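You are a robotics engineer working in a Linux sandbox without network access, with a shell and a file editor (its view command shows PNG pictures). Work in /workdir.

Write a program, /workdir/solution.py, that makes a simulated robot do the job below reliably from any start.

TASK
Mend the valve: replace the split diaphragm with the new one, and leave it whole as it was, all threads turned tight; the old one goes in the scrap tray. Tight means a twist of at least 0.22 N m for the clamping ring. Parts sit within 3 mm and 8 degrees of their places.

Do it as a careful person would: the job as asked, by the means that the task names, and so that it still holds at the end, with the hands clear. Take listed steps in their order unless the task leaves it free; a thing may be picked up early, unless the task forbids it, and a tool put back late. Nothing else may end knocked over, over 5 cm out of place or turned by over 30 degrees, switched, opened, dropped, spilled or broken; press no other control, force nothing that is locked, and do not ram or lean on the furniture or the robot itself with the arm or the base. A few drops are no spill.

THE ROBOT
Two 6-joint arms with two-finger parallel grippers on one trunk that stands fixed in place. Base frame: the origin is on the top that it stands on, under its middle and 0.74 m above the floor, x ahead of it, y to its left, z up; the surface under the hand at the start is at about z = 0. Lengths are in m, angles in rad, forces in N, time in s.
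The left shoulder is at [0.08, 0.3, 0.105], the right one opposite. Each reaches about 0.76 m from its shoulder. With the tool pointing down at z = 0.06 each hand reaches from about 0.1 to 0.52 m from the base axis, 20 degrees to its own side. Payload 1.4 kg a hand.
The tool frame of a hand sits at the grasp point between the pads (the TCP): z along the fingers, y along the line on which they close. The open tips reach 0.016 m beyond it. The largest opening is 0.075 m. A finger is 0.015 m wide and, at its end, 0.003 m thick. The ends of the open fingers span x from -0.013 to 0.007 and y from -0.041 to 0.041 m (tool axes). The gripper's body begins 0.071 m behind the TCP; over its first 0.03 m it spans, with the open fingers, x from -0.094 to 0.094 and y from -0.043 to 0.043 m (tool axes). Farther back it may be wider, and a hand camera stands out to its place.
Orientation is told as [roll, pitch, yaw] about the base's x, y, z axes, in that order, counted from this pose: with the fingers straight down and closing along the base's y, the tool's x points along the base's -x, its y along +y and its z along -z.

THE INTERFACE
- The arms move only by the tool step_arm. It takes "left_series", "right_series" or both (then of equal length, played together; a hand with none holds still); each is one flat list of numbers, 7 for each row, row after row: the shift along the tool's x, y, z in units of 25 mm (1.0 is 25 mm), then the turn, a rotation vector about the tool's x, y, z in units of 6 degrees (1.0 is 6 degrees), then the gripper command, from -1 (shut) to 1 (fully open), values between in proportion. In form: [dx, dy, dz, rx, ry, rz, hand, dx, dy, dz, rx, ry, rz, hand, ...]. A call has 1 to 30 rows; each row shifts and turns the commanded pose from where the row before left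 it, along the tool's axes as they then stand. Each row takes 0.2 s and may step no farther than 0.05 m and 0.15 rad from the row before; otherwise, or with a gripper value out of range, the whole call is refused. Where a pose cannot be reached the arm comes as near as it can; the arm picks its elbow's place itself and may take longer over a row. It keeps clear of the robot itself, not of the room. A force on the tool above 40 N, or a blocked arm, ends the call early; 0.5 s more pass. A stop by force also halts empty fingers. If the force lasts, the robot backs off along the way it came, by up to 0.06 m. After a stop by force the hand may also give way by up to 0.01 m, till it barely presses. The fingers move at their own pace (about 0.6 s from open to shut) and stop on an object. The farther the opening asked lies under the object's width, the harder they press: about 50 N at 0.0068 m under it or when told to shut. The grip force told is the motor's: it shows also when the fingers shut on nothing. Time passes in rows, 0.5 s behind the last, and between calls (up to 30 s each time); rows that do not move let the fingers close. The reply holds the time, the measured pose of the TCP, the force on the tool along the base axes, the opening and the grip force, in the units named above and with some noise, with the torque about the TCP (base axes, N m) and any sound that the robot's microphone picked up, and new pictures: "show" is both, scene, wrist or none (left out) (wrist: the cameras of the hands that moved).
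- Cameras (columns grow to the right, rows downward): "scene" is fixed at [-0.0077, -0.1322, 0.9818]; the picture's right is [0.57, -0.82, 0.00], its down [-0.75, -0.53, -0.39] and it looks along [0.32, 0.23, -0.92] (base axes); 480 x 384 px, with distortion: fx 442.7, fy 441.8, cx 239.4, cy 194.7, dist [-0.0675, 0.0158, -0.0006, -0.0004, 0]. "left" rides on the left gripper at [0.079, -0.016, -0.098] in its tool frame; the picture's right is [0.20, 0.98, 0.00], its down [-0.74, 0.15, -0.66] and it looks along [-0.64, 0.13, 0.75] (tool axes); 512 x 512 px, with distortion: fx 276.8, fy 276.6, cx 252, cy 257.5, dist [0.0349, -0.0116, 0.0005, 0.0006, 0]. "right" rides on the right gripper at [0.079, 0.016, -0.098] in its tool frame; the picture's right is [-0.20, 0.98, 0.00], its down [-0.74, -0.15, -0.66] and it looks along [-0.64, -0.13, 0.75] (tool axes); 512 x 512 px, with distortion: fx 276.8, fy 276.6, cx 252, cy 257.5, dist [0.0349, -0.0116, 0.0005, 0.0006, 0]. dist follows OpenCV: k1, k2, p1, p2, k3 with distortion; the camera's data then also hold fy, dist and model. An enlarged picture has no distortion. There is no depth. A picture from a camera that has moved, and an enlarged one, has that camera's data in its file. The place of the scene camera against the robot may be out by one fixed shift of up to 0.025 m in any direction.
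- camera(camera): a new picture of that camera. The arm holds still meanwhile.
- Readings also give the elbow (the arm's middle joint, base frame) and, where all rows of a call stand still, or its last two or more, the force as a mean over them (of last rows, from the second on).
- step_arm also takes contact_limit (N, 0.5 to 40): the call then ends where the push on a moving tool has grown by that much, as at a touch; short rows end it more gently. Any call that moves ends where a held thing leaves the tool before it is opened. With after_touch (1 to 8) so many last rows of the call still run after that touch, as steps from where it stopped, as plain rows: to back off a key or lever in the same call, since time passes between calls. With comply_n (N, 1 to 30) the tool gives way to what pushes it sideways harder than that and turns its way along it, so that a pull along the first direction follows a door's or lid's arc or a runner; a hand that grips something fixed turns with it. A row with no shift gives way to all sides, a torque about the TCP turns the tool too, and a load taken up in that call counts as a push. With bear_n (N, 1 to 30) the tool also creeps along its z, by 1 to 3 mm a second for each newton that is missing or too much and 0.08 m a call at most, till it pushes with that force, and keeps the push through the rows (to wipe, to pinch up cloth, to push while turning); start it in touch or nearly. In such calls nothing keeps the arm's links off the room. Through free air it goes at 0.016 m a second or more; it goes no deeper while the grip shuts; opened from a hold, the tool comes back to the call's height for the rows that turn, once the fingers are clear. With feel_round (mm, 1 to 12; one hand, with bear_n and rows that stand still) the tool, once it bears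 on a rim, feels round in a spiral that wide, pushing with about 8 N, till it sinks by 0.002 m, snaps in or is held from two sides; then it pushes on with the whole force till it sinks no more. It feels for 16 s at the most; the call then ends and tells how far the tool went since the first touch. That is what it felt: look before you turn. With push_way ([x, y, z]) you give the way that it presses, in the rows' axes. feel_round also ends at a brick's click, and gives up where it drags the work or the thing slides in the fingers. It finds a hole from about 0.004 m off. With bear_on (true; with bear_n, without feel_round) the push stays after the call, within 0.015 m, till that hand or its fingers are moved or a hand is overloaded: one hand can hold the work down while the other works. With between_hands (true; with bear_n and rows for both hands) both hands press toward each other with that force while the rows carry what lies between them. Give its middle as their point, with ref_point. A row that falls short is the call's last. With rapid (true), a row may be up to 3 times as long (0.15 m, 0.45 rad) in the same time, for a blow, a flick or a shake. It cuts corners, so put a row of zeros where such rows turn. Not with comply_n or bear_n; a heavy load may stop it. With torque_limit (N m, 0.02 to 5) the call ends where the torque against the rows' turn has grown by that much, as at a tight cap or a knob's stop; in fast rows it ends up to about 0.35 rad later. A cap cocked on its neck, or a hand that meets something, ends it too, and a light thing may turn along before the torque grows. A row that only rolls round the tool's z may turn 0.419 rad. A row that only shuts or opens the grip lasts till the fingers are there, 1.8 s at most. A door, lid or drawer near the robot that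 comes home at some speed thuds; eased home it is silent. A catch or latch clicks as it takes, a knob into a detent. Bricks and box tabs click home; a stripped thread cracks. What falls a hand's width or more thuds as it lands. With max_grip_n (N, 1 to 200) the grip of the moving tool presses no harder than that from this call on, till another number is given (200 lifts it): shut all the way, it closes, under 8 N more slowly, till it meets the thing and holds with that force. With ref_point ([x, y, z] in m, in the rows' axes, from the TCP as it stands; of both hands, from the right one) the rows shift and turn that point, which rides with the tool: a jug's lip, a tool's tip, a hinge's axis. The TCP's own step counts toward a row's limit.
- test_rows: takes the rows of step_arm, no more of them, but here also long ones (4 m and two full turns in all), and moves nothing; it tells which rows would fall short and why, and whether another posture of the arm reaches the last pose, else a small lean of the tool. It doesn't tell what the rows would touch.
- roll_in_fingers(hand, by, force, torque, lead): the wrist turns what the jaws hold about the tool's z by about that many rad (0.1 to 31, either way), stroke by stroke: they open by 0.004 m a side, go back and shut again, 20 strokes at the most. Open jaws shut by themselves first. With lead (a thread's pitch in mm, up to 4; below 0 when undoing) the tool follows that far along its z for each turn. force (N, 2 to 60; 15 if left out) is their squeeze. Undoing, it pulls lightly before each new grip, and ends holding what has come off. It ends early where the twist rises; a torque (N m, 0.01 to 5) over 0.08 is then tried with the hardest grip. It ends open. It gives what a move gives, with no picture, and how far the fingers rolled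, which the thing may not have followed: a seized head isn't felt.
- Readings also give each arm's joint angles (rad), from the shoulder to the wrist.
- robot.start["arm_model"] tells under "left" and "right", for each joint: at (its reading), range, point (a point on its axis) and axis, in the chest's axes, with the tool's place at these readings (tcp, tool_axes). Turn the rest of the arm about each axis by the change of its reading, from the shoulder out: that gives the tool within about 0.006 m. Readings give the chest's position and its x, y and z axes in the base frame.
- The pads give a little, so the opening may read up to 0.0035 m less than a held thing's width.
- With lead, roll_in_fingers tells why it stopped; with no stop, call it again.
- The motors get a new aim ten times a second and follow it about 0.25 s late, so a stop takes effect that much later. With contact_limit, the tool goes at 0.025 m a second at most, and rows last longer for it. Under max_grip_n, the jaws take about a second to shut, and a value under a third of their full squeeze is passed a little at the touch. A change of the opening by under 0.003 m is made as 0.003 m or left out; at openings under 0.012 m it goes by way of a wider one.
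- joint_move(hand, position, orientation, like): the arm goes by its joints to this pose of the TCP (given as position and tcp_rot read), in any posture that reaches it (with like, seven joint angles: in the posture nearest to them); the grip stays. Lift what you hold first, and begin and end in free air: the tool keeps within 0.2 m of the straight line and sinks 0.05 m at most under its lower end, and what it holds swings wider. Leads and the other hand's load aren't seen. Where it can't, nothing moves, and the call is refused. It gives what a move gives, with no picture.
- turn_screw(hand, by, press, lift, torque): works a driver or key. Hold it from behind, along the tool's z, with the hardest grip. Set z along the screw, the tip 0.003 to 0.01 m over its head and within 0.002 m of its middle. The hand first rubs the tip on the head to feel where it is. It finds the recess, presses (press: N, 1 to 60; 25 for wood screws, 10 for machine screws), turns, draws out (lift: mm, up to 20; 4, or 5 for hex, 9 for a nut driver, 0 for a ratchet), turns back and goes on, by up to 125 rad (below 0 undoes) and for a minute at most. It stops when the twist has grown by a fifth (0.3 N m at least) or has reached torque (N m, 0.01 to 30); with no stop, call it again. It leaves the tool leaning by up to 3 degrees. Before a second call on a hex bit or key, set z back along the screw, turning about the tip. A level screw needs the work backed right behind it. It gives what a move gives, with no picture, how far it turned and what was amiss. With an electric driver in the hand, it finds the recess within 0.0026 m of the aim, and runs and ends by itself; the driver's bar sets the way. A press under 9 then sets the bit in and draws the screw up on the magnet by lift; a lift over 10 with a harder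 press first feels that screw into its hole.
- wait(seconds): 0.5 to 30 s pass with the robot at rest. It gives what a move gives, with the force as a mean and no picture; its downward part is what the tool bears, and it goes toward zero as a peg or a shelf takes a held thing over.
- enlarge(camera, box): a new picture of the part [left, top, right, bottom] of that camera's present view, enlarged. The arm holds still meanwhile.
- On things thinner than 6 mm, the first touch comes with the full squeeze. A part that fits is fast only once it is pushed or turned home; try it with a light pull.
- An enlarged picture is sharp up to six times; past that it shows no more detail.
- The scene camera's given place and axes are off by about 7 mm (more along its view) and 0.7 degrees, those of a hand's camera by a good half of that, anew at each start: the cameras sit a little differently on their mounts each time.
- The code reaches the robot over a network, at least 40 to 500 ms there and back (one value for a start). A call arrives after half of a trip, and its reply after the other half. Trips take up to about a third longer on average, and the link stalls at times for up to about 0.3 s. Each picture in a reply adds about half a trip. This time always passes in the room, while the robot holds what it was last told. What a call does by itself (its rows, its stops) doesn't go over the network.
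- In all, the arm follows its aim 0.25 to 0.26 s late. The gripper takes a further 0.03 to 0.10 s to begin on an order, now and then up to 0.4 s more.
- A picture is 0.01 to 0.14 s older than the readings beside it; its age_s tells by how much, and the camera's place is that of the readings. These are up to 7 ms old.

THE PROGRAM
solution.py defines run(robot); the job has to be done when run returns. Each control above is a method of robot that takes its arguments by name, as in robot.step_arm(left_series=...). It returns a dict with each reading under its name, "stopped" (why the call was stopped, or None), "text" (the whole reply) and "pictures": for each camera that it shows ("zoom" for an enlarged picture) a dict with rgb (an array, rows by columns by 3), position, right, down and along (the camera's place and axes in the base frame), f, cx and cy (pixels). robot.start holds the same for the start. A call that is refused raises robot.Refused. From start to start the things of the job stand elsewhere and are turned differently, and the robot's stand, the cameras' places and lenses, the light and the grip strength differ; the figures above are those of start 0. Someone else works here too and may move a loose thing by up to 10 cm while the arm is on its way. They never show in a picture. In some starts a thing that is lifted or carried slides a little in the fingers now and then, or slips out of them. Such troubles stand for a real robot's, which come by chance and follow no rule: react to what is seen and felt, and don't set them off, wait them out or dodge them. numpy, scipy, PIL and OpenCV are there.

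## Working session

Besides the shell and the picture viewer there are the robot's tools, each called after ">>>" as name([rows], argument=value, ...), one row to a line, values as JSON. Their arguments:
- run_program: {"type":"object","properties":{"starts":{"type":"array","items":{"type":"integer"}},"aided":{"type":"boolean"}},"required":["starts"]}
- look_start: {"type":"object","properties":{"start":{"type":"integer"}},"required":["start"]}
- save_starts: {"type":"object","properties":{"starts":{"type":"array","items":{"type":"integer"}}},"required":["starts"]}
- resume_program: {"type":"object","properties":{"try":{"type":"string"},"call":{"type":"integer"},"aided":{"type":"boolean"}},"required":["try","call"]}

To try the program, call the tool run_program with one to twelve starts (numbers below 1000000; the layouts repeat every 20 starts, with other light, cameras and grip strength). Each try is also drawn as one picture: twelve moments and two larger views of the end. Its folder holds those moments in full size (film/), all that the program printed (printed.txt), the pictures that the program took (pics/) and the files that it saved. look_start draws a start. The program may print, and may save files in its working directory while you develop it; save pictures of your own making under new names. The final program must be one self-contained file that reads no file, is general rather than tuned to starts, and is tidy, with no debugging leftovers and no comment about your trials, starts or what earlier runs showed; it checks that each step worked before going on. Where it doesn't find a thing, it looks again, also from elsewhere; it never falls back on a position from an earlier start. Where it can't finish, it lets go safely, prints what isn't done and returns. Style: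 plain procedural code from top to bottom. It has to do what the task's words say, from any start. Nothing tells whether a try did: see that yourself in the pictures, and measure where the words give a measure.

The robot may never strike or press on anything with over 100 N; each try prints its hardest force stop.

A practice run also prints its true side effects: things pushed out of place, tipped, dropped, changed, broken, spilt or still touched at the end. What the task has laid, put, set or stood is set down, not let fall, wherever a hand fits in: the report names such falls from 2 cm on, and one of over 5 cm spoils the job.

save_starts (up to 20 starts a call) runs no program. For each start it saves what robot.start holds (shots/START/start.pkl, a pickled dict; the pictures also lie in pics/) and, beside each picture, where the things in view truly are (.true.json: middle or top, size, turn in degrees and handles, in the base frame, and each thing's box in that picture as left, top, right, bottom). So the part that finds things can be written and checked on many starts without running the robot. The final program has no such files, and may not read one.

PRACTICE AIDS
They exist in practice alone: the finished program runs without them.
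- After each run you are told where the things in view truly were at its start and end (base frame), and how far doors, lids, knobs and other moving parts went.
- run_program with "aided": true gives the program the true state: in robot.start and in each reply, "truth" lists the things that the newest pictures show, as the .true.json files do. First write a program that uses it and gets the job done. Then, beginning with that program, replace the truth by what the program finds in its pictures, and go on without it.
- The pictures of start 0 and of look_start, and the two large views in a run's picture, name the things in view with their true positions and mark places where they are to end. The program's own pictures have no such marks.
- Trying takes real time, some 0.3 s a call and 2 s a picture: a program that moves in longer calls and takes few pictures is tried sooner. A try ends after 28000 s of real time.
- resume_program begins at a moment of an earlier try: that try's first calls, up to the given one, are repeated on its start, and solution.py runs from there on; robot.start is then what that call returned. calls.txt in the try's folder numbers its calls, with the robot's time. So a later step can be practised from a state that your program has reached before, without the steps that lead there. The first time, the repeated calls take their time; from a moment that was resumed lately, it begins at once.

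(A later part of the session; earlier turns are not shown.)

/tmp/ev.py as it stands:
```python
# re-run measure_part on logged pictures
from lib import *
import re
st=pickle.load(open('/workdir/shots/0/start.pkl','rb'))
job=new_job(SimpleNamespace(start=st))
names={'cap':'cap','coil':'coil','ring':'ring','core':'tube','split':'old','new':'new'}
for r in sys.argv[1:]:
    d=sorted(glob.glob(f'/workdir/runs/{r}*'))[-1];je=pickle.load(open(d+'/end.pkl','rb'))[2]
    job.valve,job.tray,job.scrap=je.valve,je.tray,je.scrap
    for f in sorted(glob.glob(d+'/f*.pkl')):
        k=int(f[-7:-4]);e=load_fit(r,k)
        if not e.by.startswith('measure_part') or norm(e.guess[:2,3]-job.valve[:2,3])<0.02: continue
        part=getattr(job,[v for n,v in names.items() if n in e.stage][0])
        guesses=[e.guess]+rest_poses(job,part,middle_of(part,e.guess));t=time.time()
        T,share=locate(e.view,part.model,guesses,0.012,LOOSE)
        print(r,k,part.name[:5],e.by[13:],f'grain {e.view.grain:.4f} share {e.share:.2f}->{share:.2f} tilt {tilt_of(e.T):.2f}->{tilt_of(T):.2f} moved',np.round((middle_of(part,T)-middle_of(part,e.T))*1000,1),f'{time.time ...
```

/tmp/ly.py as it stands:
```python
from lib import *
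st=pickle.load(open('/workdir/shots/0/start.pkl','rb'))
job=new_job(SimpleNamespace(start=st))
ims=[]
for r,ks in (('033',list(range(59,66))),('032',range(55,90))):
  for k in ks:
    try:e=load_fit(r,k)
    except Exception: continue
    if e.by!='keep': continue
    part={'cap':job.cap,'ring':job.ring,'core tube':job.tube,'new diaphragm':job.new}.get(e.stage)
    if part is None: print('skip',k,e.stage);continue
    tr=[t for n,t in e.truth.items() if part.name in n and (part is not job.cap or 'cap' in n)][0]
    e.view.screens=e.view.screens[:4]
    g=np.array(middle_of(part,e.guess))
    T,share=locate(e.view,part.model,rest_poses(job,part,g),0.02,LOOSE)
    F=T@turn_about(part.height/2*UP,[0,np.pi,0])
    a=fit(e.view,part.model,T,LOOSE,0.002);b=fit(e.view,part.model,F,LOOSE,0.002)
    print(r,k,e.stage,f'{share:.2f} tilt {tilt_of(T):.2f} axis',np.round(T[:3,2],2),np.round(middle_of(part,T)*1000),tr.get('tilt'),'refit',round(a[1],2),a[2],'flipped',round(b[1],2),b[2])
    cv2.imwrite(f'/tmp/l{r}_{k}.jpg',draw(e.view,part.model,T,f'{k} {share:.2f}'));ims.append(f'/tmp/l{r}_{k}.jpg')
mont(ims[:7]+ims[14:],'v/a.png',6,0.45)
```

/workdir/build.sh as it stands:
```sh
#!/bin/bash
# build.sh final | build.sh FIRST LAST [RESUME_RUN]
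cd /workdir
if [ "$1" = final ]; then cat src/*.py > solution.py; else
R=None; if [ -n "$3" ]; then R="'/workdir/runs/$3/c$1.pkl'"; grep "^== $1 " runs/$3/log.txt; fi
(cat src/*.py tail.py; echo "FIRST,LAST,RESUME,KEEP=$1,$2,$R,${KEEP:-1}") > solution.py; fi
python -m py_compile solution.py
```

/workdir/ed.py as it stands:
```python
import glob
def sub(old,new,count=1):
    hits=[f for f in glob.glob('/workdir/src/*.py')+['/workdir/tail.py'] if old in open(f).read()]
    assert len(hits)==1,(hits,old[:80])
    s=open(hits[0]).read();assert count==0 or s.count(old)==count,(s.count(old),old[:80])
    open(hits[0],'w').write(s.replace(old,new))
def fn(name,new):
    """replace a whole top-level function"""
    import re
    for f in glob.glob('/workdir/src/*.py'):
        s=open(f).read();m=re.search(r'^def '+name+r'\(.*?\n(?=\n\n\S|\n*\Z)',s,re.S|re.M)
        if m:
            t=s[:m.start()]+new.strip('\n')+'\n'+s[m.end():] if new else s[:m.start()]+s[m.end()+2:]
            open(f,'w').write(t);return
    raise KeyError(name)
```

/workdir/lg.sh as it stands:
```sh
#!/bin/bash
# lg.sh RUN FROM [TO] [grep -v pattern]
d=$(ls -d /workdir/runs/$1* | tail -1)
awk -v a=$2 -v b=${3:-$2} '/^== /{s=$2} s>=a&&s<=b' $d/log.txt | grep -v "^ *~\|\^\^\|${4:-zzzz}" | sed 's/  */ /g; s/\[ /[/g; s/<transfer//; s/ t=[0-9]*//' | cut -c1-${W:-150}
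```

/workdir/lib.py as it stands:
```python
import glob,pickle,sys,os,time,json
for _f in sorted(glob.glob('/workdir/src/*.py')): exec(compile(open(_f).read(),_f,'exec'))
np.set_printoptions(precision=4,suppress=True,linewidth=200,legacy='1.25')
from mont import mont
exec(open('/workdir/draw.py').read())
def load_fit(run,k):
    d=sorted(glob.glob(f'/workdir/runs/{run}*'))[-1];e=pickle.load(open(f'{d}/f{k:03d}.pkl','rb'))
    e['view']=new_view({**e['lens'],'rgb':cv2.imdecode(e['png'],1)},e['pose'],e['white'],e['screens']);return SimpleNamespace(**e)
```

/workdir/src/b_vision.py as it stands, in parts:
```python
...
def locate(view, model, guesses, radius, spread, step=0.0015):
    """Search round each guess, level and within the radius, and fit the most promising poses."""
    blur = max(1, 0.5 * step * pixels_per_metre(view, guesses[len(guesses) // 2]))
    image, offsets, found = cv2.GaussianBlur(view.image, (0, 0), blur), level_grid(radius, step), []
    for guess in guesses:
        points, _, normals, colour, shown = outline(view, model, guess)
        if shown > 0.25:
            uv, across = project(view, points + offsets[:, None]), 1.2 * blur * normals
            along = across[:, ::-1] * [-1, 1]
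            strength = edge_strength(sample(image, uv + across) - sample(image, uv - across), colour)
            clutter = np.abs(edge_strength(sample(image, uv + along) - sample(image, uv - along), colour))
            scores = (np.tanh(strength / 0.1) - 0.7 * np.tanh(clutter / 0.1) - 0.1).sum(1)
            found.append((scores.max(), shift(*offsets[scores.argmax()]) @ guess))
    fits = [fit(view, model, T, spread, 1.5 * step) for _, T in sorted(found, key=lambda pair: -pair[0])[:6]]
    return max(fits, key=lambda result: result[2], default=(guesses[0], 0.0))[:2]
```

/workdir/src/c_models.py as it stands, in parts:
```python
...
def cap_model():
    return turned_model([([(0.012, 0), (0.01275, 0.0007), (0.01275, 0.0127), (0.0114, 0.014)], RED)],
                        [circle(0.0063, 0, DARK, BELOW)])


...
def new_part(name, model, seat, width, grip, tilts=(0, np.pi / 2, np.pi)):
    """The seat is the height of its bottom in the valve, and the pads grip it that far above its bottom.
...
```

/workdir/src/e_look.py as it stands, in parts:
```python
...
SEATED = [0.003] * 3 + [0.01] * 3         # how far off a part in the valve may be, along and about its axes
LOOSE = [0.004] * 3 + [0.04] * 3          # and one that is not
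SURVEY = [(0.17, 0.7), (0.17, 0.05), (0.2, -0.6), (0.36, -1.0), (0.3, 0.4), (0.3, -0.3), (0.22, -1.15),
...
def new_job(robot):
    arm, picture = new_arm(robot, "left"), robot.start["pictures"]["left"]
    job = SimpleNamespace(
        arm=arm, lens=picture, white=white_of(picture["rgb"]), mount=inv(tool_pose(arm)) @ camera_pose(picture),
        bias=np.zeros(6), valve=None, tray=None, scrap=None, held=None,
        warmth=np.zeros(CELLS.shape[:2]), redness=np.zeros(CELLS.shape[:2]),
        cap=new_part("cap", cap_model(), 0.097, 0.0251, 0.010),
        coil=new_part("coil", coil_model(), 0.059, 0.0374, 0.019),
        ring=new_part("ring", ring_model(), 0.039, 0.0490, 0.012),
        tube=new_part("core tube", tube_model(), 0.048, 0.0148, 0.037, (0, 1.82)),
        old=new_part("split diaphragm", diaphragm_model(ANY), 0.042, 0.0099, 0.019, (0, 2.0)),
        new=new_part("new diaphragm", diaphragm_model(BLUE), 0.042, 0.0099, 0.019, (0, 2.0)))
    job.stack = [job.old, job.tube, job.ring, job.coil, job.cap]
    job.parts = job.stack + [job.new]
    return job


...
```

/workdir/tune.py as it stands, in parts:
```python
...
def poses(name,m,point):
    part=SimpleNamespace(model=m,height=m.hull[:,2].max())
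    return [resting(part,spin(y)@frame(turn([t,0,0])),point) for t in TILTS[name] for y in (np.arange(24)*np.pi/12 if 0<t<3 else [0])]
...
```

View /workdir/v/a.png

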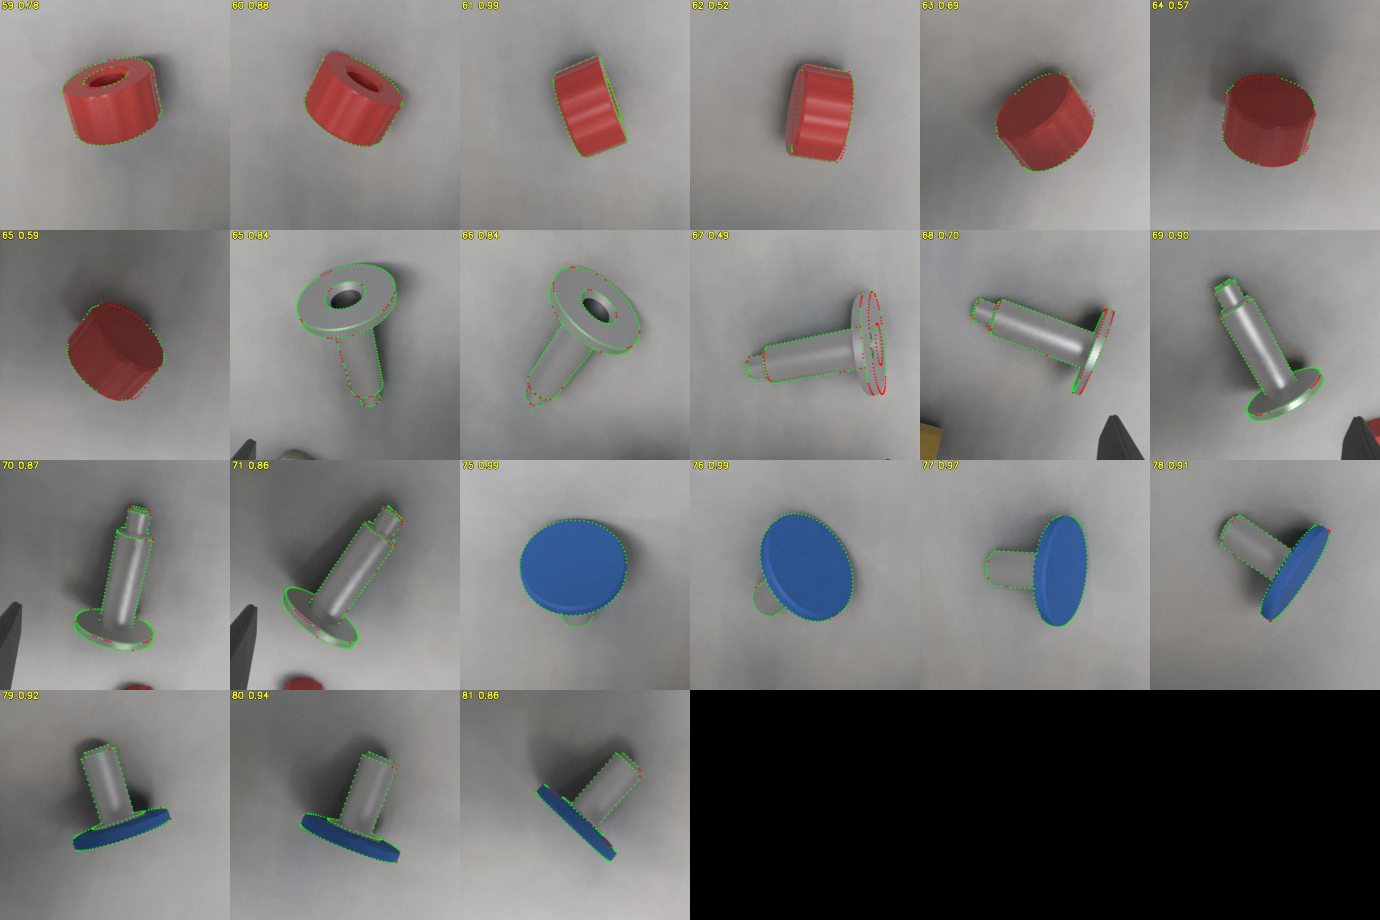

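```bash
cd /workdir && cat > /tmp/e.py <<'E'
from ed import *
sub('''    """Search round each guess, level and within the radius, and fit the most promising poses."""
''','''    """Search round each guess, level and within the radius, and fit the most promising poses.

    In doubt, a pose whose axis points like that of the first guess is preferred.
    """
    def merit(result):
        return result[2] * (1.2 if result[0][:3, 2] @ guesses[0][:3, 2] > 0.9 else 1)

''')
sub('return max(fits, key=lambda result: result[2], default','return max(fits, key=merit, default')
sub('new_part("cap", cap_model(), 0.097, 0.0251, 0.010)','new_part("cap", cap_model(), 0.097, 0.0251, 0.010, (0, 1.47, np.pi))')
sub('LOOSE = [0.004] * 3 + [0.04] * 3 ','LOOSE = [0.004] * 3 + [0.06] * 3 ')
E
./py /tmp/e.py && ./py /tmp/ly.py | grep -E "cap|ring|67" ; ./py /tmp/ev.py 034_start3 034_start2| cut -c1-100
```

```text
033 59 cap 0.88 tilt 1.50 axis [ 0.93 -0.36  0.07] [137. 528.  17.] 84 refit 0.86 67 flipped 0.89 52
033 60 cap 0.89 tilt 1.51 axis [ 0.93 -0.35  0.06] [136. 527.  16.] 84 refit 0.87 70 flipped 0.92 55
033 61 cap 0.99 tilt 1.50 axis [ 0.93 -0.37  0.07] [137. 526.  17.] 84 refit 0.99 90 flipped 0.97 60
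033 62 cap 1.00 tilt 1.50 axis [ 0.92 -0.37  0.08] [138. 526.  15.] 84 refit 0.98 63 flipped 0.68 34
033 63 cap 0.94 tilt 1.47 axis [ 0.91 -0.41  0.1 ] [138. 526.  15.] 84 refit 0.96 61 flipped 0.68 35
033 64 cap 0.91 tilt 1.45 axis [ 0.94 -0.33  0.12] [139. 526.  15.] 84 refit 0.96 62 flipped 0.68 34
033 65 cap 0.95 tilt 1.47 axis [ 0.94 -0.34  0.1 ] [139. 526.  14.] 84 refit 0.95 60 flipped 0.66 30
032 55 ring 0.93 tilt 1.60 axis [ 0.7  -0.71 -0.03] [295. 541.  26.] 90 refit 0.94 198 flipped 0.64 60
032 56 ring 0.93 tilt 1.61 axis [ 0.7  -0.71 -0.03] [294. 542.  26.] 90 refit 0.94 199 flipped 0.64 61
032 57 ring 0.96 tilt 1.60 axis [ 0.7  -0.71 -0.03] [294. 541.  26.] 90 refit 0.96 205 flipped 0.66 67
032 58 ring 0.84 tilt 1.51 axis [-0.71  0.7   0.06] [294. 541.  26.] 90 refit 0.84 153 flipped 0.81 134
032 59 ring 0.92 tilt 1.61 axis [ 0.7  -0.71 -0.04] [295. 540.  26.] 90 refit 0.92 179 flipped 0.54 18
032 60 ring 0.89 tilt 1.61 axis [ 0.7  -0.71 -0.04] [295. 539.  26.] 90 refit 0.89 168 flipped 0.57 31
032 61 ring 0.93 tilt 1.61 axis [ 0.7  -0.71 -0.04] [296. 539.  25.] 90 refit 0.92 181 flipped 0.61 48
032 67 core tube 0.49 tilt 1.79 axis [ 0.73 -0.65 -0.22] [197. 500.  15.] 104 refit 0.49 -7 flipped 0.3 -92
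032 75 new diaphragm 0.99 tilt 2.04 axis [ 0.76 -0.47 -0.45] [167. 610.  11.] 115 refit 0.99 87 flipped 0.05 -147
032 76 new diaphragm 0.99 tilt 2.04 axis [ 0.76 -0.47 -0.46] [167. 611.  11.] 115 refit 0.99 93 flipped 0.06 -141
032 77 new diaphragm 0.97 tilt 2.04 axis [ 0.76 -0.46 -0.46] [167. 611.  12.] 115 refit 0.97 101 flipped 0.14 -110
032 80 new diaphragm 0.93 tilt 2.02 axis [ 0.77 -0.47 -0.43] [167. 610.  12.] 115 refit 0.93 117 flipped 0.19 -84
034_start3 27 new d hunt grain 0.0155 share 0.98->0.97 tilt 0.01->0.01 moved [-0.   0.   0.1] 0.4s
034_start3 28 new d find grain 0.0155 share 0.98->0.98 tilt 0.01->0.01 moved [ 0.  0. -0.] 0.4s
034_start3 35 cap park grain 0.0155 share 0.81->0.94 tilt 3.13->0.03 moved [0.  0.  0.5] 0.3s
034_start3 42 coil park grain 0.0156 share 0.86->0.86 tilt 0.01->0.01 moved [ 0.  0. -0.] 0.7s
034_start3 51 ring park grain 0.0155 share 0.90->0.89 tilt 0.02->0.01 moved [ 0.1  0.  -0.2] 0.6s
034_start3 58 core  park grain 0.0155 share 0.86->0.82 tilt 0.02->0.02 moved [-0. -0.  0.] 0.6s
034_start3 65 split find grain 0.0182 share 0.95->0.91 tilt 0.02->0.02 moved [-0.   0.   0.1] 0.4s
034_start3 66 new d find grain 0.0155 share 0.98->0.98 tilt 0.01->0.01 moved [ 0.  0. -0.] 0.4s
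034_start3 67 new d take grain 0.0155 share 0.98->0.95 tilt 0.01->0.01 moved [ 0. -0. -0.] 0.4s
034_start3 73 core  find grain 0.0155 share 0.85->0.77 tilt 0.02->0.02 moved [-0. -0.  0.] 0.6s
034_start3 74 core  take grain 0.0155 share 0.86->0.80 tilt 0.02->0.02 moved [ 0.  0. -0.] 0.5s
034_start3 80 ring find grain 0.0155 share 0.71->0.78 tilt 0.02->0.02 moved [ 0.3  0.1 -1. ] 0.5s
034_start3 81 ring take grain 0.0155 share 0.88->0.90 tilt 0.01->0.01 moved [ 0.   0.  -0.1] 0.4s
034_start3 83 ring find grain 0.0154 share 0.08->0.00 tilt 1.57->1.57 moved [ -9.3 -23.2  -0.3] 0.4s
034_start3 96 ring hunt grain 0.0155 share 0.80->0.79 tilt 0.01->0.01 moved [ 0.3  0.1 -0.6] 0.4s
034_start3 97 ring find grain 0.0155 share 0.68->0.70 tilt 0.01->0.04 moved [-0.1 -0.  -0.6] 0.4s
034_start3 98 ring take grain 0.0155 share 0.85->0.83 tilt 0.01->0.01 moved [ 0.1 -0.  -0.2] 0.4s
034_start3 108 coil find grain 0.0155 share 0.82->0.82 tilt 0.01->0.01 moved [-0. -0.  0.] 0.5s
034_start3 109 coil take grain 0.0180 share 0.81->0.81 tilt 0.03->0.03 moved [ 0.  0. -0.] 0.5s
034_start3 115 cap find grain 0.0155 share 0.72->0.86 tilt 3.11->0.03 moved [ 0.2  0.  -0. ] 0.2s
034_start3 116 cap take grain 0.0157 share 0.94->0.92 tilt 0.00->0.00 moved [ 0.1  0.  -0. ] 0.2s
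034_start3 117 cap find grain 0.0154 share 0.90->0.93 tilt 0.01->0.02 moved [ 0.   0.  -0.1] 0.2s
034_start3 118 cap take grain 0.0155 share 0.79->0.93 tilt 3.13->0.04 moved [0.1 0.  0.4] 0.2s
034_start3 119 cap find grain 0.0154 share 0.87->0.88 tilt 0.01->0.02 moved [-0. -0. -0.] 0.2s
034_start3 120 cap take grain 0.0155 share 0.91->0.93 tilt 0.02->0.04 moved [ 0.1  0.  -0.1] 0.2s
034_start2 28 new d hunt grain 0.0046 share 0.98->0.98 tilt 0.01->0.01 moved [ 0.  0. -0.] 0.3s
034_start2 29 new d find grain 0.0046 share 0.98->0.98 tilt 0.01->0.01 moved [ 0.   0.  -0.1] 0.3s
034_start2 36 cap park grain 0.0026 share 0.90->0.91 tilt 0.01->0.02 moved [-0.  0.  0.] 0.2s
034_start2 43 coil park grain 0.0046 share 0.85->0.85 tilt 0.01->0.01 moved [ 0.  0. -0.] 0.4s
034_start2 52 ring park grain 0.0046 share 0.89->0.88 tilt 0.01->0.01 moved [ 0.  0. -0.] 0.4s
034_start2 59 core  park grain 0.0046 share 0.75->0.76 tilt 0.01->0.01 moved [ 0.1  0.1 -0.2] 0.4s
034_start2 66 split find grain 0.0046 share 0.95->0.95 tilt 0.01->0.01 moved [ 0. -0. -0.] 0.3s
034_start2 67 new d find grain 0.0046 share 0.98->0.99 tilt 0.01->0.01 moved [ 0.  0. -0.] 0.3s
034_start2 68 new d take grain 0.0046 share 0.97->0.96 tilt 0.01->0.01 moved [ 0.  0. -0.] 0.3s
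034_start2 74 core  find grain 0.0046 share 0.77->0.79 tilt 0.01->0.01 moved [ 0.1  0.  -0.2] 0.5s
034_start2 75 core  take grain 0.0046 share 0.77->0.77 tilt 0.01->0.01 moved [ 0.   0.  -0.1] 0.5s
034_start2 81 ring find grain 0.0046 share 0.64->0.70 tilt 0.02->0.02 moved [ 0.3  0.2 -1.2] 0.4s
034_start2 82 ring take grain 0.0046 share 0.89->0.86 tilt 0.01->0.01 moved [ 0.   0.  -0.1] 0.4s
034_start2 92 coil find grain 0.0046 share 0.90->0.83 tilt 3.13->0.01 moved [-0.1 -0.1  0.2] 0.5s
034_start2 93 coil take grain 0.0046 share 0.84->0.85 tilt 0.00->0.00 moved [ 0.  0. -0.] 0.4s
034_start2 99 cap find grain 0.0023 share 0.88->0.88 tilt 0.00->0.01 moved [-0.1 -0.   0.1] 0.2s
034_start2 100 cap take grain 0.0046 share 0.91->0.96 tilt 0.02->0.04 moved [ 0.1  0.  -0.2] 0.2s
```

```bash
cd /workdir && ./build.sh 0 18 && cp -r src src_035
```

```text
(no output)
```

>>> run_program(starts=[6,7,8,9,10,11,12,13,14,15,16,18], aided=true)

```text
start 6: the program ran to its end; ended at 1055 s after 588 calls; force stops 0; side effects: none; picture: runs/035_start6/film.png
truly, at the start (base frame, m): returned valve body middle [0.274, 0.144, 0.024], turned -148.0 degrees; new diaphragm middle [0.307, 0.296, 0.019], turned -154.0 degrees; solenoid coil middle [0.276, 0.141, 0.077], turned -148.0 degrees; clamping ring middle [0.274, 0.144, 0.049], turned -148.0 degrees; coil cap middle [0.274, 0.144, 0.104], turned -148.0 degrees; solenoid valve leaflet middle [0.564, 0.286, 0.133], turned -88.0 degrees; valve repair tray middle [0.294, 0.393, 0.006], turned -76.0 degrees; scrap tray middle [0.358, -0.106, 0.014], turned -62.0 degrees
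truly, at the end (base frame, m): returned valve body middle [0.274, 0.144, 0.024], turned -148.0 degrees; core tube middle [0.273, 0.144, 0.077], turned -143.0 degrees; solenoid coil middle [0.274, 0.141, 0.077], turned -150.0 degrees; clamping ring middle [0.274, 0.144, 0.049], turned -125.0 degrees; coil cap middle [0.273, 0.144, 0.104], turned -148.0 degrees; valve repair tray middle [0.294, 0.393, 0.006], turned -76.0 degrees; solenoid valve leaflet middle [0.564, 0.286, 0.133], turned -88.0 degrees; scrap tray middle [0.358, -0.106, 0.014], turned -62.0 degrees
core tube: it is not seen where it was
The ring was turned tight with 0.36 N m.
calls 588 real 653

start 7: the program ran to its end; ended at 1088 s after 568 calls; force stops 0; side effects: none; picture: runs/035_start7/film.png
truly, at the start (base frame, m): returned valve body middle [0.276, 0.147, 0.024], turned -145.0 degrees; new diaphragm middle [0.305, 0.415, 0.019], turned 134.0 degrees; solenoid coil middle [0.278, 0.144, 0.077], turned -145.0 degrees; clamping ring middle [0.276, 0.147, 0.049], turned -145.0 degrees; coil cap middle [0.276, 0.147, 0.104], turned -145.0 degrees; solenoid valve leaflet middle [0.583, 0.154, 0.133], turned -80.0 degrees; valve repair tray middle [0.295, 0.467, 0.006], turned -79.0 degrees; scrap tray middle [0.312, -0.077, 0.014], turned -109.0 degrees
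truly, at the end (base frame, m): returned valve body middle [0.276, 0.147, 0.024], turned -145.0 degrees; solenoid coil middle [0.278, 0.144, 0.077], turned -147.0 degrees; clamping ring middle [0.276, 0.147, 0.049], turned -124.0 degrees; coil cap middle [0.276, 0.147, 0.104], turned -146.0 degrees; split diaphragm middle [0.306, -0.05, 0.018], turned -165.0 degrees; scrap tray top [0.312, -0.077, 0.004], turned -109.0 degrees; valve repair tray middle [0.295, 0.467, 0.006], turned -79.0 degrees; solenoid valve leaflet middle [0.583, 0.154, 0.133], turned -80.0 degrees; scrap tray middle [0.312, -0.077, 0.014], turned -109.0 degrees
The ring was turned tight with 0.40 N m.
calls 568 real 644

start 8: the program ran to its end; ended at 2544 s after 1394 calls; force stops 0; side effects: none; picture: runs/035_start8/film.png
truly, at the start (base frame, m): returned valve body middle [0.409, 0.169, 0.024], turned -108.0 degrees; new diaphragm middle [0.314, 0.411, 0.019], turned 49.0 degrees; solenoid coil middle [0.413, 0.168, 0.077], turned -108.0 degrees; clamping ring middle [0.409, 0.169, 0.049], turned -108.0 degrees; coil cap middle [0.409, 0.169, 0.104], turned -108.0 degrees; valve repair tray middle [0.337, 0.448, 0.006], turned -77.0 degrees; solenoid valve leaflet middle [0.611, 0.213, 0.133], turned -87.0 degrees; scrap tray middle [0.34, -0.099, 0.014], turned -119.0 degrees
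truly, at the end (base frame, m): returned valve body middle [0.409, 0.169, 0.024], turned -108.0 degrees; solenoid coil middle [0.413, 0.168, 0.077], turned -108.0 degrees; clamping ring middle [0.409, 0.169, 0.049], turned -86.0 degrees; coil cap middle [0.409, 0.168, 0.104], turned -111.0 degrees; split diaphragm middle [0.339, -0.073, 0.018], turned -140.0 degrees; scrap tray top [0.34, -0.099, 0.004], turned -119.0 degrees; valve repair tray middle [0.336, 0.448, 0.006], turned -77.0 degrees; solenoid valve leaflet middle [0.611, 0.213, 0.133], turned -87.0 degrees; scrap tray middle [0.34, -0.099, 0.014], turned -119.0 degrees
Trying to put the new diaphragm in: it is not seen where it was
new diaphragm: it is not seen where it was
The ring was turned tight with 0.37 N m.
Trying to put the cap on: it could not be stood up
Trying to put the cap on: it could not be stood up
Trying to put the cap on: it could not be stood up
calls 1394 real 1241

start 9: the program ran to its end; ended at 1270 s after 641 calls; force stops 0; side effects: none; picture: runs/035_start9/film.png
truly, at the start (base frame, m): returned valve body middle [0.235, 0.01, 0.024], turned -48.0 degrees; new diaphragm middle [0.307, 0.174, 0.019], turned -63.0 degrees; solenoid coil middle [0.238, 0.013, 0.077], turned -48.0 degrees; clamping ring middle [0.235, 0.01, 0.049], turned -48.0 degrees; coil cap middle [0.235, 0.01, 0.104], turned -48.0 degrees; scrap tray top [0.256, -0.246, 0.004], turned -71.0 degrees; valve repair tray middle [0.299, 0.258, 0.006], turned -87.0 degrees; scrap tray middle [0.256, -0.246, 0.014], turned -71.0 degrees; solenoid valve leaflet middle [0.537, 0.123, 0.133], turned -88.0 degrees
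truly, at the end (base frame, m): returned valve body middle [0.235, 0.01, 0.024], turned -48.0 degrees; solenoid coil middle [0.237, 0.012, 0.077], turned -49.0 degrees; clamping ring middle [0.235, 0.01, 0.049], turned 133.0 degrees; coil cap middle [0.231, 0.015, 0.109], turned -44.0 degrees; split diaphragm middle [0.24, -0.234, 0.018], turned -61.0 degrees; scrap tray top [0.256, -0.246, 0.004], turned -71.0 degrees; valve repair tray middle [0.299, 0.258, 0.006], turned -87.0 degrees; scrap tray middle [0.256, -0.246, 0.014], turned -71.0 degrees; solenoid valve leaflet middle [0.537, 0.123, 0.133], turned -88.0 degrees
Trying to put the ring on: stopped in row 8 (left hand): the held thing left the tool; the commanded pose is now the measured one
The ring was turned tight with 0.34 N m.
Trying to put the coil on: stopped in row 8 (left hand): the held thing left the tool; the commanded pose is now the measured one
Trying to look the valve over: it does not sit in its place
calls 641 real 735

start 10: the program ran to its end; ended at 1078 s after 578 calls; force stops 0; side effects: none; picture: runs/035_start10/film.png
truly, at the start (base frame, m): returned valve body middle [0.197, 0.073, 0.024], turned -39.0 degrees; new diaphragm middle [0.338, 0.365, 0.019], turned -37.0 degrees; solenoid coil middle [0.199, 0.076, 0.077], turned -39.0 degrees; clamping ring middle [0.197, 0.073, 0.049], turned -39.0 degrees; coil cap middle [0.197, 0.073, 0.104], turned -39.0 degrees; scrap tray top [0.374, -0.141, 0.004], turned -57.0 degrees; valve repair tray middle [0.367, 0.389, 0.006], turned -84.0 degrees; scrap tray middle [0.374, -0.141, 0.014], turned -57.0 degrees; solenoid valve leaflet middle [0.619, 0.131, 0.133], turned -93.0 degrees
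truly, at the end (base frame, m): returned valve body middle [0.197, 0.073, 0.024], turned -39.0 degrees; solenoid coil middle [0.199, 0.075, 0.077], turned -39.0 degrees; clamping ring middle [0.197, 0.073, 0.049], turned -17.0 degrees; coil cap middle [0.196, 0.073, 0.104], turned -40.0 degrees; split diaphragm middle [0.349, -0.126, 0.018], turned -35.0 degrees; scrap tray top [0.374, -0.141, 0.004], turned -57.0 degrees; valve repair tray middle [0.367, 0.389, 0.006], turned -84.0 degrees; solenoid valve leaflet middle [0.619, 0.131, 0.133], turned -93.0 degrees; scrap tray middle [0.374, -0.141, 0.014], turned -57.0 degrees
The ring was turned tight with 0.34 N m.
calls 578 real 644

start 11: the program ran to its end; ended at 1267 s after 607 calls; force stops 0; side effects: none; picture: runs/035_start11/film.png
truly, at the start (base frame, m): returned valve body middle [0.219, 0.066, 0.024], turned -133.0 degrees; new diaphragm middle [0.333, 0.329, 0.019], turned -8.0 degrees; solenoid coil middle [0.222, 0.064, 0.077], turned -133.0 degrees; clamping ring middle [0.219, 0.066, 0.049], turned -133.0 degrees; coil cap middle [0.219, 0.066, 0.104], turned -133.0 degrees; scrap tray top [0.297, -0.205, 0.004], turned -52.0 degrees; valve repair tray middle [0.353, 0.354, 0.006], turned -84.0 degrees; scrap tray middle [0.297, -0.205, 0.014], turned -52.0 degrees; solenoid valve leaflet middle [0.575, -0.014, 0.133], turned -91.0 degrees
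truly, at the end (base frame, m): returned valve body middle [0.22, 0.066, 0.024], turned -133.0 degrees; solenoid coil middle [0.222, 0.064, 0.077], turned -133.0 degrees; clamping ring middle [0.22, 0.066, 0.049], turned -112.0 degrees; coil cap middle [0.22, 0.066, 0.104], turned -132.0 degrees; split diaphragm middle [0.297, -0.182, 0.018], turned -142.0 degrees; scrap tray top [0.297, -0.205, 0.004], turned -52.0 degrees; valve repair tray middle [0.353, 0.354, 0.006], turned -84.0 degrees; scrap tray middle [0.297, -0.205, 0.014], turned -52.0 degrees; solenoid valve leaflet middle [0.575, -0.014, 0.133], turned -91.0 degrees
The ring was turned tight with 0.34 N m.
calls 607 real 709

start 12: the program ran to its end; ended at 1224 s after 607 calls; force stops 0; side effects: none; picture: runs/035_start12/film.png
truly, at the start (base frame, m): returned valve body middle [0.23, 0.05, 0.024], turned -71.0 degrees; new diaphragm middle [0.366, 0.34, 0.019], turned -29.0 degrees; solenoid coil middle [0.234, 0.051, 0.077], turned -71.0 degrees; clamping ring middle [0.23, 0.05, 0.049], turned -71.0 degrees; coil cap middle [0.23, 0.05, 0.104], turned -71.0 degrees; scrap tray top [0.308, -0.209, 0.004], turned -102.0 degrees; valve repair tray middle [0.37, 0.362, 0.006], turned -82.0 degrees; scrap tray middle [0.308, -0.209, 0.014], turned -102.0 degrees; solenoid valve leaflet middle [0.588, -0.032, 0.133], turned -90.0 degrees
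truly, at the end (base frame, m): returned valve body middle [0.23, 0.05, 0.024], turned -71.0 degrees; solenoid coil middle [0.233, 0.051, 0.077], turned -72.0 degrees; clamping ring middle [0.23, 0.05, 0.049], turned -50.0 degrees; coil cap middle [0.23, 0.05, 0.104], turned -72.0 degrees; split diaphragm middle [0.3, -0.189, 0.018], turned -80.0 degrees; scrap tray top [0.308, -0.21, 0.004], turned -102.0 degrees; valve repair tray middle [0.37, 0.362, 0.006], turned -82.0 degrees; scrap tray middle [0.308, -0.21, 0.014], turned -102.0 degrees
Trying to take the coil off: stopped in row 9 (left hand): the held thing left the tool; the commanded pose is now the measured one
The ring was turned tight with 0.37 N m.
calls 607 real 724

start 13: the program ran to its end; ended at 1153 s after 613 calls; force stops 0; side effects: none; picture: runs/035_start13/film.png
truly, at the start (base frame, m): returned valve body middle [0.177, 0.068, 0.024], turned -38.0 degrees; new diaphragm middle [0.295, 0.333, 0.019], turned -117.0 degrees; solenoid coil middle [0.179, 0.071, 0.077], turned -38.0 degrees; clamping ring middle [0.177, 0.068, 0.049], turned -38.0 degrees; coil cap middle [0.177, 0.068, 0.104], turned -38.0 degrees; scrap tray top [0.31, -0.133, 0.004], turned -109.0 degrees; solenoid valve leaflet middle [0.522, 0.205, 0.133], turned -89.0 degrees; valve repair tray middle [0.295, 0.361, 0.006], turned -91.0 degrees; scrap tray middle [0.31, -0.133, 0.014], turned -109.0 degrees
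truly, at the end (base frame, m): returned valve body middle [0.177, 0.068, 0.024], turned -38.0 degrees; solenoid coil middle [0.179, 0.071, 0.077], turned -37.0 degrees; clamping ring middle [0.177, 0.068, 0.049], turned -18.0 degrees; coil cap middle [0.176, 0.068, 0.104], turned -38.0 degrees; split diaphragm middle [0.304, -0.101, 0.018], turned -33.0 degrees; scrap tray top [0.31, -0.133, 0.004], turned -109.0 degrees; scrap tray middle [0.31, -0.133, 0.014], turned -109.0 degrees; valve repair tray middle [0.295, 0.361, 0.006], turned -91.0 degrees; solenoid valve leaflet middle [0.522, 0.205, 0.133], turned -89.0 degrees
The ring was turned tight with 0.34 N m.
Trying to look the valve over: it does not sit in its place
Trying to look the valve over: it does not sit in its place
Trying to look the valve over: it does not sit in its place
Trying to look the valve over: it does not sit in its place
Trying to look the valve over: it does not sit in its place
Trying to look the valve over: it does not sit in its place
Trying to look the valve over: it does not sit in its place
Trying to look the valve over: it does not sit in its place
Trying to look the valve over: it does not sit in its place
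Trying to look the valve over: it does not sit in its place
FAILED 18 look the valve over Trouble('it went wrong too often')
calls 613 real 690

start 14: the program ran to its end; ended at 682 s after 353 calls; force stops 0; side effects: none; picture: runs/035_start14/film.png
truly, at the start (base frame, m): returned valve body middle [0.341, 0.096, 0.024], turned -85.0 degrees; new diaphragm middle [0.24, 0.358, 0.019], turned 149.0 degrees; solenoid coil middle [0.344, 0.096, 0.077], turned -85.0 degrees; clamping ring middle [0.341, 0.096, 0.049], turned -85.0 degrees; coil cap middle [0.341, 0.096, 0.104], turned -85.0 degrees; scrap tray top [0.272, -0.145, 0.004], turned -102.0 degrees; valve repair tray middle [0.253, 0.367, 0.006], turned -99.0 degrees; scrap tray middle [0.272, -0.145, 0.014], turned -102.0 degrees; solenoid valve leaflet middle [0.536, 0.0, 0.133], turned -89.0 degrees
truly, at the end (base frame, m): returned valve body middle [0.341, 0.096, 0.024], turned -85.0 degrees; new diaphragm middle [0.347, 0.197, 0.02], turned 109.0 degrees; solenoid coil middle [0.328, 0.389, 0.024], turned -69.0 degrees; coil cap middle [0.311, 0.291, 0.012], turned -50.0 degrees; split diaphragm middle [0.258, -0.114, 0.018], turned -114.0 degrees; scrap tray top [0.272, -0.145, 0.004], turned -102.0 degrees; valve repair tray middle [0.253, 0.367, 0.006], turned -99.0 degrees; solenoid valve leaflet middle [0.536, 0.0, 0.133], turned -89.0 degrees; scrap tray middle [0.272, -0.145, 0.014], turned -102.0 degrees
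Trying to put the new diaphragm in: stopped in row 12 (left hand): the held thing left the tool; the commanded pose is now the measured one
new diaphragm: it is not seen where it was
Trying to put the new diaphragm in: it rests in another way than it seemed
Trying to put the new diaphragm in: it is not seen where it was
Trying to put the new diaphragm in: it is not seen where it was
Trying to put the new diaphragm in: it rests in another way than it seemed
Trying to put the new diaphragm in: it is not seen where it was
Trying to put the new diaphragm in: it rests in another way than it seemed
Trying to put the new diaphragm in: it is not seen where it was
Trying to put the new diaphragm in: it is not seen where it was
Trying to put the new diaphragm in: it rests in another way than it seemed
FAILED 12 put the new diaphragm in Trouble('it went wrong too often')
calls 353 real 398

start 15: the program ran to its end; ended at 1162 s after 542 calls; force stops 0; side effects: none; picture: runs/035_start15/film.png
truly, at the start (base frame, m): returned valve body middle [0.316, 0.151, 0.024], turned -137.0 degrees; new diaphragm middle [0.276, 0.41, 0.019], turned 140.0 degrees; solenoid coil middle [0.318, 0.149, 0.077], turned -137.0 degrees; clamping ring middle [0.316, 0.151, 0.049], turned -137.0 degrees; coil cap middle [0.316, 0.151, 0.104], turned -137.0 degrees; scrap tray top [0.321, -0.087, 0.004], turned -108.0 degrees; valve repair tray middle [0.283, 0.451, 0.006], turned -87.0 degrees; solenoid valve leaflet middle [0.548, 0.108, 0.133], turned -95.0 degrees; scrap tray middle [0.321, -0.087, 0.014], turned -108.0 degrees
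truly, at the end (base frame, m): returned valve body middle [0.316, 0.151, 0.024], turned -137.0 degrees; solenoid coil middle [0.317, 0.149, 0.077], turned -138.0 degrees; clamping ring middle [0.316, 0.151, 0.049], turned -116.0 degrees; coil cap middle [0.315, 0.151, 0.104], turned -136.0 degrees; split diaphragm middle [0.318, -0.056, 0.018], turned -160.0 degrees; scrap tray top [0.321, -0.087, 0.004], turned -108.0 degrees; valve repair tray middle [0.283, 0.451, 0.006], turned -87.0 degrees; solenoid valve leaflet middle [0.548, 0.108, 0.133], turned -95.0 degrees; scrap tray middle [0.321, -0.087, 0.014], turned -108.0 degrees
The ring was turned tight with 0.36 N m.
calls 542 real 663

start 16: the program ran to its end; ended at 1030 s after 566 calls; force stops 0; side effects: none; picture: runs/035_start16/film.png
truly, at the start (base frame, m): returned valve body middle [0.402, 0.082, 0.024], turned -55.0 degrees; new diaphragm middle [0.258, 0.244, 0.019], turned -92.0 degrees; solenoid coil middle [0.405, 0.084, 0.077], turned -55.0 degrees; clamping ring middle [0.402, 0.082, 0.049], turned -55.0 degrees; coil cap middle [0.402, 0.082, 0.104], turned -55.0 degrees; scrap tray top [0.299, -0.141, 0.004], turned -118.0 degrees; valve repair tray middle [0.32, 0.323, 0.006], turned -92.0 degrees; scrap tray middle [0.299, -0.141, 0.014], turned -118.0 degrees; solenoid valve leaflet middle [0.622, 0.027, 0.133], turned -91.0 degrees
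truly, at the end (base frame, m): returned valve body middle [0.402, 0.082, 0.024], turned -55.0 degrees; solenoid coil middle [0.404, 0.084, 0.077], turned -53.0 degrees; clamping ring middle [0.402, 0.082, 0.049], turned -32.0 degrees; coil cap middle [0.401, 0.082, 0.104], turned -55.0 degrees; split diaphragm middle [0.298, -0.115, 0.018], turned -82.0 degrees; scrap tray top [0.299, -0.141, 0.004], turned -118.0 degrees; valve repair tray middle [0.32, 0.323, 0.006], turned -92.0 degrees; scrap tray middle [0.299, -0.141, 0.014], turned -118.0 degrees; solenoid valve leaflet middle [0.622, 0.027, 0.133], turned -91.0 degrees
The ring was turned tight with 0.34 N m.
calls 566 real 616

start 18: the program ran to its end; ended at 1314 s after 692 calls; force stops 0; side effects: none; picture: runs/035_start18/film.png
truly, at the start (base frame, m): returned valve body middle [0.275, 0.189, 0.024], turned -73.0 degrees; new diaphragm middle [0.158, 0.394, 0.019], turned -100.0 degrees; solenoid coil middle [0.279, 0.19, 0.077], turned -73.0 degrees; clamping ring middle [0.275, 0.189, 0.049], turned -73.0 degrees; coil cap middle [0.275, 0.189, 0.104], turned -73.0 degrees; scrap tray top [0.205, -0.057, 0.004], turned -114.0 degrees; solenoid valve leaflet middle [0.526, 0.219, 0.133], turned -89.0 degrees; valve repair tray middle [0.211, 0.483, 0.006], turned -95.0 degrees; scrap tray middle [0.205, -0.057, 0.014], turned -114.0 degrees
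truly, at the end (base frame, m): returned valve body middle [0.275, 0.189, 0.024], turned -73.0 degrees; core tube middle [0.275, 0.189, 0.077], turned -174.0 degrees; solenoid coil middle [0.278, 0.189, 0.077], turned -74.0 degrees; clamping ring middle [0.275, 0.189, 0.049], turned -48.0 degrees; coil cap middle [0.275, 0.189, 0.104], turned -74.0 degrees; split diaphragm middle [0.19, -0.08, 0.018], turned -118.0 degrees; scrap tray top [0.205, -0.057, 0.004], turned -114.0 degrees; solenoid valve leaflet middle [0.526, 0.219, 0.133], turned -89.0 degrees; valve repair tray middle [0.211, 0.483, 0.006], turned -95.0 degrees; scrap tray middle [0.205, -0.057, 0.014], turned -114.0 degrees
Trying to take the core tube off: stopped in row 9 (left hand): the held thing left the tool; the commanded pose is now the measured one
core tube: it is not seen where it was
Trying to take the core tube off: the hand cannot get at it
Trying to take the core tube off: the hand cannot get at it
Trying to take the core tube off: the hand cannot get at it
Trying to take the core tube off: the hand cannot get at it
core tube: it is not seen where it was
core tube: it is not seen where it was
core tube: it is not seen where it was
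The ring was turned tight with 0.35 N m.
calls 692 real 786
```

```bash
cd /workdir && W=175 ./lg.sh 035_start9 16 18 "move settle\|move descend\|move travel" | tail -62
```

```text
== 16 put the coil on call 533 real 642
 fit 94 n=536 measure_part<find share=0.90 at=[363.2 234.4 1.1] tilt=0.025 off=[0.6 1.2 -1.8 34.9 -17.3 1781.3]
 move take<install err=[-0.4 -0.5 -0.7] n=538 tip=[363.2 233.7 55.5] F=[0.04, -0.22, 0.8] Tz=-0.02 w=55.1 pull=[-2 12 7 -8 -8 12]
 fit 95 n=539 measure_part<take share=0.79 at=[362.9 233.2 2.3] tilt=0.037 off=[-0.3 -1.2 1.2 1.2 13.2 0.1]
 descend take<install [] 0.2 n=549 tip=[364. 233.4 21.5] F=[0.32, -0.26, 0.84] Tz=0.0 w=55.1 pull=[2 18 3 -3 9 13]
 set_fingers take<install [0] n=550 tip=[363.2 233. 20.8] F=[-0.63, -0.29, 1.19] Tz=-0.04 w=37.3 pull=[1 15 3 -4 11 10]
 move lift<take err=[-0.6 0.5 -2.3] n=551 tip=[362.3 233.6 25.1] F=[-0.22, 0.0, -2.13] Tz=-0.02 w=37.3 pull=[2 -26 -24 16 5 11]
 fit 96 n=552 measure_held<take share=0.78 at=[362.5 234.1 25.5] tilt=0.020 off=[0.2 0.5 -2.6 -0.4 -25.1 -0.3]
 [553 step_arm] {'stopped': 'stopped in row 8 (left hand): the held thing left the tool; the commanded pose is now the measured one', 'stopped in row 8 (left hand)': 'the held
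 PRINT 554 Trying to put the coil on: stopped in row 8 (left hand): the held thing left the tool; the commanded pose is now the measured one
 relax recover<attempt [] n=555 tip=[362.1 234.4 109. ] F=[-1.14, 0.31, -1.05] Tz=-0.02 w=0.0 pull=[3 -3 -9 5 -1 5]
 set_fingers recover<attempt [0.016] n=556 tip=[362.3 233.6 127.1] F=[-1.0, 0.14, -0.51] Tz=-0.04 w=15.9 pull=[3 -3 -9 5 -1 6]
 fit 97 n=559 measure_part<find share=0.81 at=[369. 231.8 1. ] tilt=0.034 off=[6.6 -2.5 -3. 13.7 30.8 0. ]
 move take<install err=[0.9 -0.6 2. ] n=561 tip=[370.5 231. 58.2] F=[0.46, 0.12, 0.59] Tz=0.02 w=55.6 pull=[3 8 17 -10 11 -7]
 fit 98 n=562 measure_part<take share=0.86 at=[370.1 230.4 38.9] tilt=3.106 off=[1.1 -1.4 37.9 -1729.9 2618.4 94.3]
 descend take<install [] -1.5 n=569 tip=[369.2 229.9 19.8] F=[-0.2, -0.01, 0.85] Tz=0.01 w=55.6 pull=[3 16 14 -11 13 -7]
 set_fingers take<install [0] n=575 tip=[368.8 230.6 21.1] F=[-1.05, 0.32, 0.13] Tz=0.05 w=37.3 pull=[-2 7 -16 10 8 -9]
 move lift<take err=[-0.3 0.7 -2.1] n=576 tip=[368.5 231.3 25.3] F=[-0.05, 0.08, -2.23] Tz=0.01 w=37.3 pull=[1 -29 -14 10 5 -8]
 fit 99 n=577 measure_held<take share=0.75 at=[368.4 231.9 26.2] tilt=0.021 off=[-0.1 0.6 -2. -5.4 -22.6 -0.2]
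 fit 100 n=580 measure_held<put_on share=0.78 at=[239.8 5.8 116.9] tilt=0.016 off=[0. 0. -3. -0.4 0.1 0. ]
 fit 101 n=581 measure_valve<put_on share=1.00 at=[236. 4. -1.5] tilt=0.003 off=[-3.3 -0.7 -1.5 1.4 3.2 -4.7]
 move put_on<install err=[0.5 1.5 -0.1] n=582 tip=[239.9 6.2 109.9] F=[1.8, -1.45, -0.51] Tz=0.01 w=37.3 pull=[6 -32 21 -19 -15 8]
 descend put_on<install [] 1.3 n=595 tip=[239.2 4.8 60.3] F=[1.02, -0.76, 7.23] Tz=-0.01 w=37.3 pull=[4 8 30 -31 5 -2]
 relax let_go<put_on [] n=596 tip=[239.2 4.7 60.7] F=[0.67, -0.71, 1.11] Tz=-0.01 w=37.3 pull=[3 -9 2 -3 -5 1]
 set_fingers let_go<put_on [0.0533] n=597 tip=[239.7 4.7 78.5] F=[0.59, -0.51, -0.02] Tz=-0.02 w=53.2 pull=[3 -8 2 -3 -5 -1]
 move let_go<put_on err=[-1.5 1.2 1.5] n=598 tip=[238.2 5.9 118.6] F=[-0.96, 1.37, -0.77] Tz=0.0 w=53.2 pull=[2 17 -15 6 -5 1]
 fit 102 n=599 measure_valve<check_seated share=1.00 at=[238.6 5.2 -0. ] tilt=0.004 off=[-0.7 0.5 -0. 3.4 2.5 1. ]
 fit 103 n=600 measure_part<check_seated share=0.86 at=[239. 4.6 60.4] tilt=0.004 off=[-0.3 -0.1 1.4 2.3 -3.2 0. ]
== 17 put the cap on call 600 real 699
 fit 104 n=603 measure_part<find share=0.86 at=[249.5 228.1 0.9] tilt=0.018 off=[1.7 2.6 -2. -4. 5.1 -0.1]
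 move take<install err=[1.5 -0.3 -1.2] n=605 tip=[250.9 228. 31.9] F=[0.02, -0.58, 0.85] Tz=0.01 w=42.9 pull=[-5 13 11 -12 10 -5]
 fit 105 n=606 measure_part<take share=0.91 at=[247.8 226.3 2.4] tilt=0.018 off=[-1.7 -1.9 1.5 10.8 -9.2 0.1]
 descend take<install [] -0.1 n=609 tip=[247.2 226.2 12.7] F=[0.04, 0.6, 0.69] Tz=0.0 w=42.9 pull=[6 16 10 -15 11 5]
 set_fingers take<install [0] n=610 tip=[247.3 226.5 11.7] F=[-0.13, 0.41, 2.01] Tz=0.05 w=24.8 pull=[6 11 10 -13 8 4]
 move lift<take err=[-1.4 0.7 -1.4] n=611 tip=[246.4 227.1 26.1] F=[-1.11, 1.03, -0.76] Tz=0.01 w=24.8 pull=[6 15 -21 10 7 7]
 fit 106 n=612 measure_held<take share=1.00 at=[247. 227.4 25.9] tilt=0.017 off=[0.5 0.4 -3.2 2.5 -38.7 -0.6]
 fit 107 n=615 measure_held<put_on share=1.00 at=[238.6 3.5 121.9] tilt=0.020 off=[0.2 -0.2 -3.4 -5.9 -12.3 0.2]
 fit 108 n=616 measure_valve<put_on share=0.83 at=[234.7 8.3 4.5] tilt=0.014 off=[-4.7 3.6 4.5 -5.4 -12.5 -1.2]
 move put_on<install err=[1.3 -0.7 -1.1] n=617 tip=[240.6 4. 108.9] F=[1.52, -1.8, 0.81] Tz=0.0 w=24.8 pull=[9 -17 7 -6 7 9]
 descend put_on<install [] 6.6 n=620 tip=[240. 3.8 103.6] F=[0.95, -2.08, 4.11] Tz=0.01 w=24.8 pull=[6 -10 26 -22 8 -6]
 bear put_on<install [12] n=621 tip=[239.8 3.3 103.1] F=[0.52, -0.3, 11.22] Tz=-0.01 w=24.8 pull=[4 42 35 -42 6 -5]
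 bear put_on<install [16] n=622 tip=[240. 2.8 102.5] F=[0.59, -0.42, 19.18] Tz=0.05 w=24.8 pull=[3 78 49 -57 8 -4]
 bear put_on<install [20] n=623 tip=[240.1 2.3 102.2] F=[-0.24, 0.7, 21.2] Tz=-0.03 w=24.8 pull=[2 93 63 -71 6 -6]
 bear put_on<install [25] n=624 tip=[238.7 4.7 94.8] F=[-0.56, 0.47, 23.44] Tz=0.04 w=24.3 pull=[2 102 63 -86 8 -6]
 bear put_on<install [30] n=625 tip=[238.4 6. 89.8] F=[0.39, 0.27, 29.64] Tz=0.04 w=24.3 pull=[2 123 82 -120 6 -6]
 relax let_go<put_on [] n=626 tip=[239.4 5.4 96. ] F=[1.19, -1.15, 5.64] Tz=0.03 w=24.3 pull=[5 18 -4 4 2 3]
 set_fingers let_go<put_on [0.0403] n=627 tip=[238.6 5.7 105.9] F=[0.59, -0.65, 1.1] Tz=-0.02 w=40.5 pull=[5 18 -4 4 2 3]
 move let_go<put_on err=[-0.6 1.1 1.6] n=628 tip=[238.1 6.8 132.6] F=[-0.79, 2.05, -0.99] Tz=-0.02 w=40.5 pull=[6 24 -25 13 4 4]
 fit 109 n=629 measure_valve<check_seated share=0.77 at=[239.5 4.9 0.3] tilt=0.005 off=[0.2 0.2 0.3 2.6 -3.8 1.8]
 fit 110 n=630 measure_part<check_seated share=0.57 at=[239. 6.5 99. ] tilt=0.000 off=[-0.3 1.8 2. 0.1 -0.2 0. ]
== 18 look the valve over call 630 real 728
 fit 111 n=632 measure_valve<check_seated share=0.85 at=[240.2 4.6 0.4] tilt=0.005 off=[0.9 -0.1 0.4 -4.7 -1.4 2.2]
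 fit 112 n=633 measure_part<check_seated share=0.66 at=[243. -0.3 57. ] tilt=0.006 off=[3.7 -4.9 -2. 5.4 -2.4 -0. ]
 PRINT 633 Trying to look the valve over: it does not sit in its place
 relax recover<attempt [] n=634 tip=[237.9 2.3 151.8] F=[0.57, -0.89, 0.32] Tz=-0.04 w=40.5 pull=[0 2 -4 1 0 1]
 fit 113 n=637 measure_valve<check_seated share=0.98 at=[243.4 1.7 -4.8] tilt=0.017 off=[4.1 -2.9 -4.8 9.4 14.3 -0. ]
 fit 114 n=638 measure_part<check_seated share=0.74 at=[239.3 4.3 60. ] tilt=0.018 off=[-0. -0.4 1. 13.6 11.4 0. ]
 fit 115 n=639 measure_valve<check_seated share=0.99 at=[239.3 4.6 0. ] tilt=0.000 off=[-0. -0.1 0. 0.1 0.1 -0.3]
 fit 116 n=640 measure_part<check_seated share=0.54 at=[239.5 6.2 96. ] tilt=0.000 off=[0.2 1.5 -1. 0.4 -0.3 0. ]
end call 641
 PRINT 641 calls 641 real 735
```

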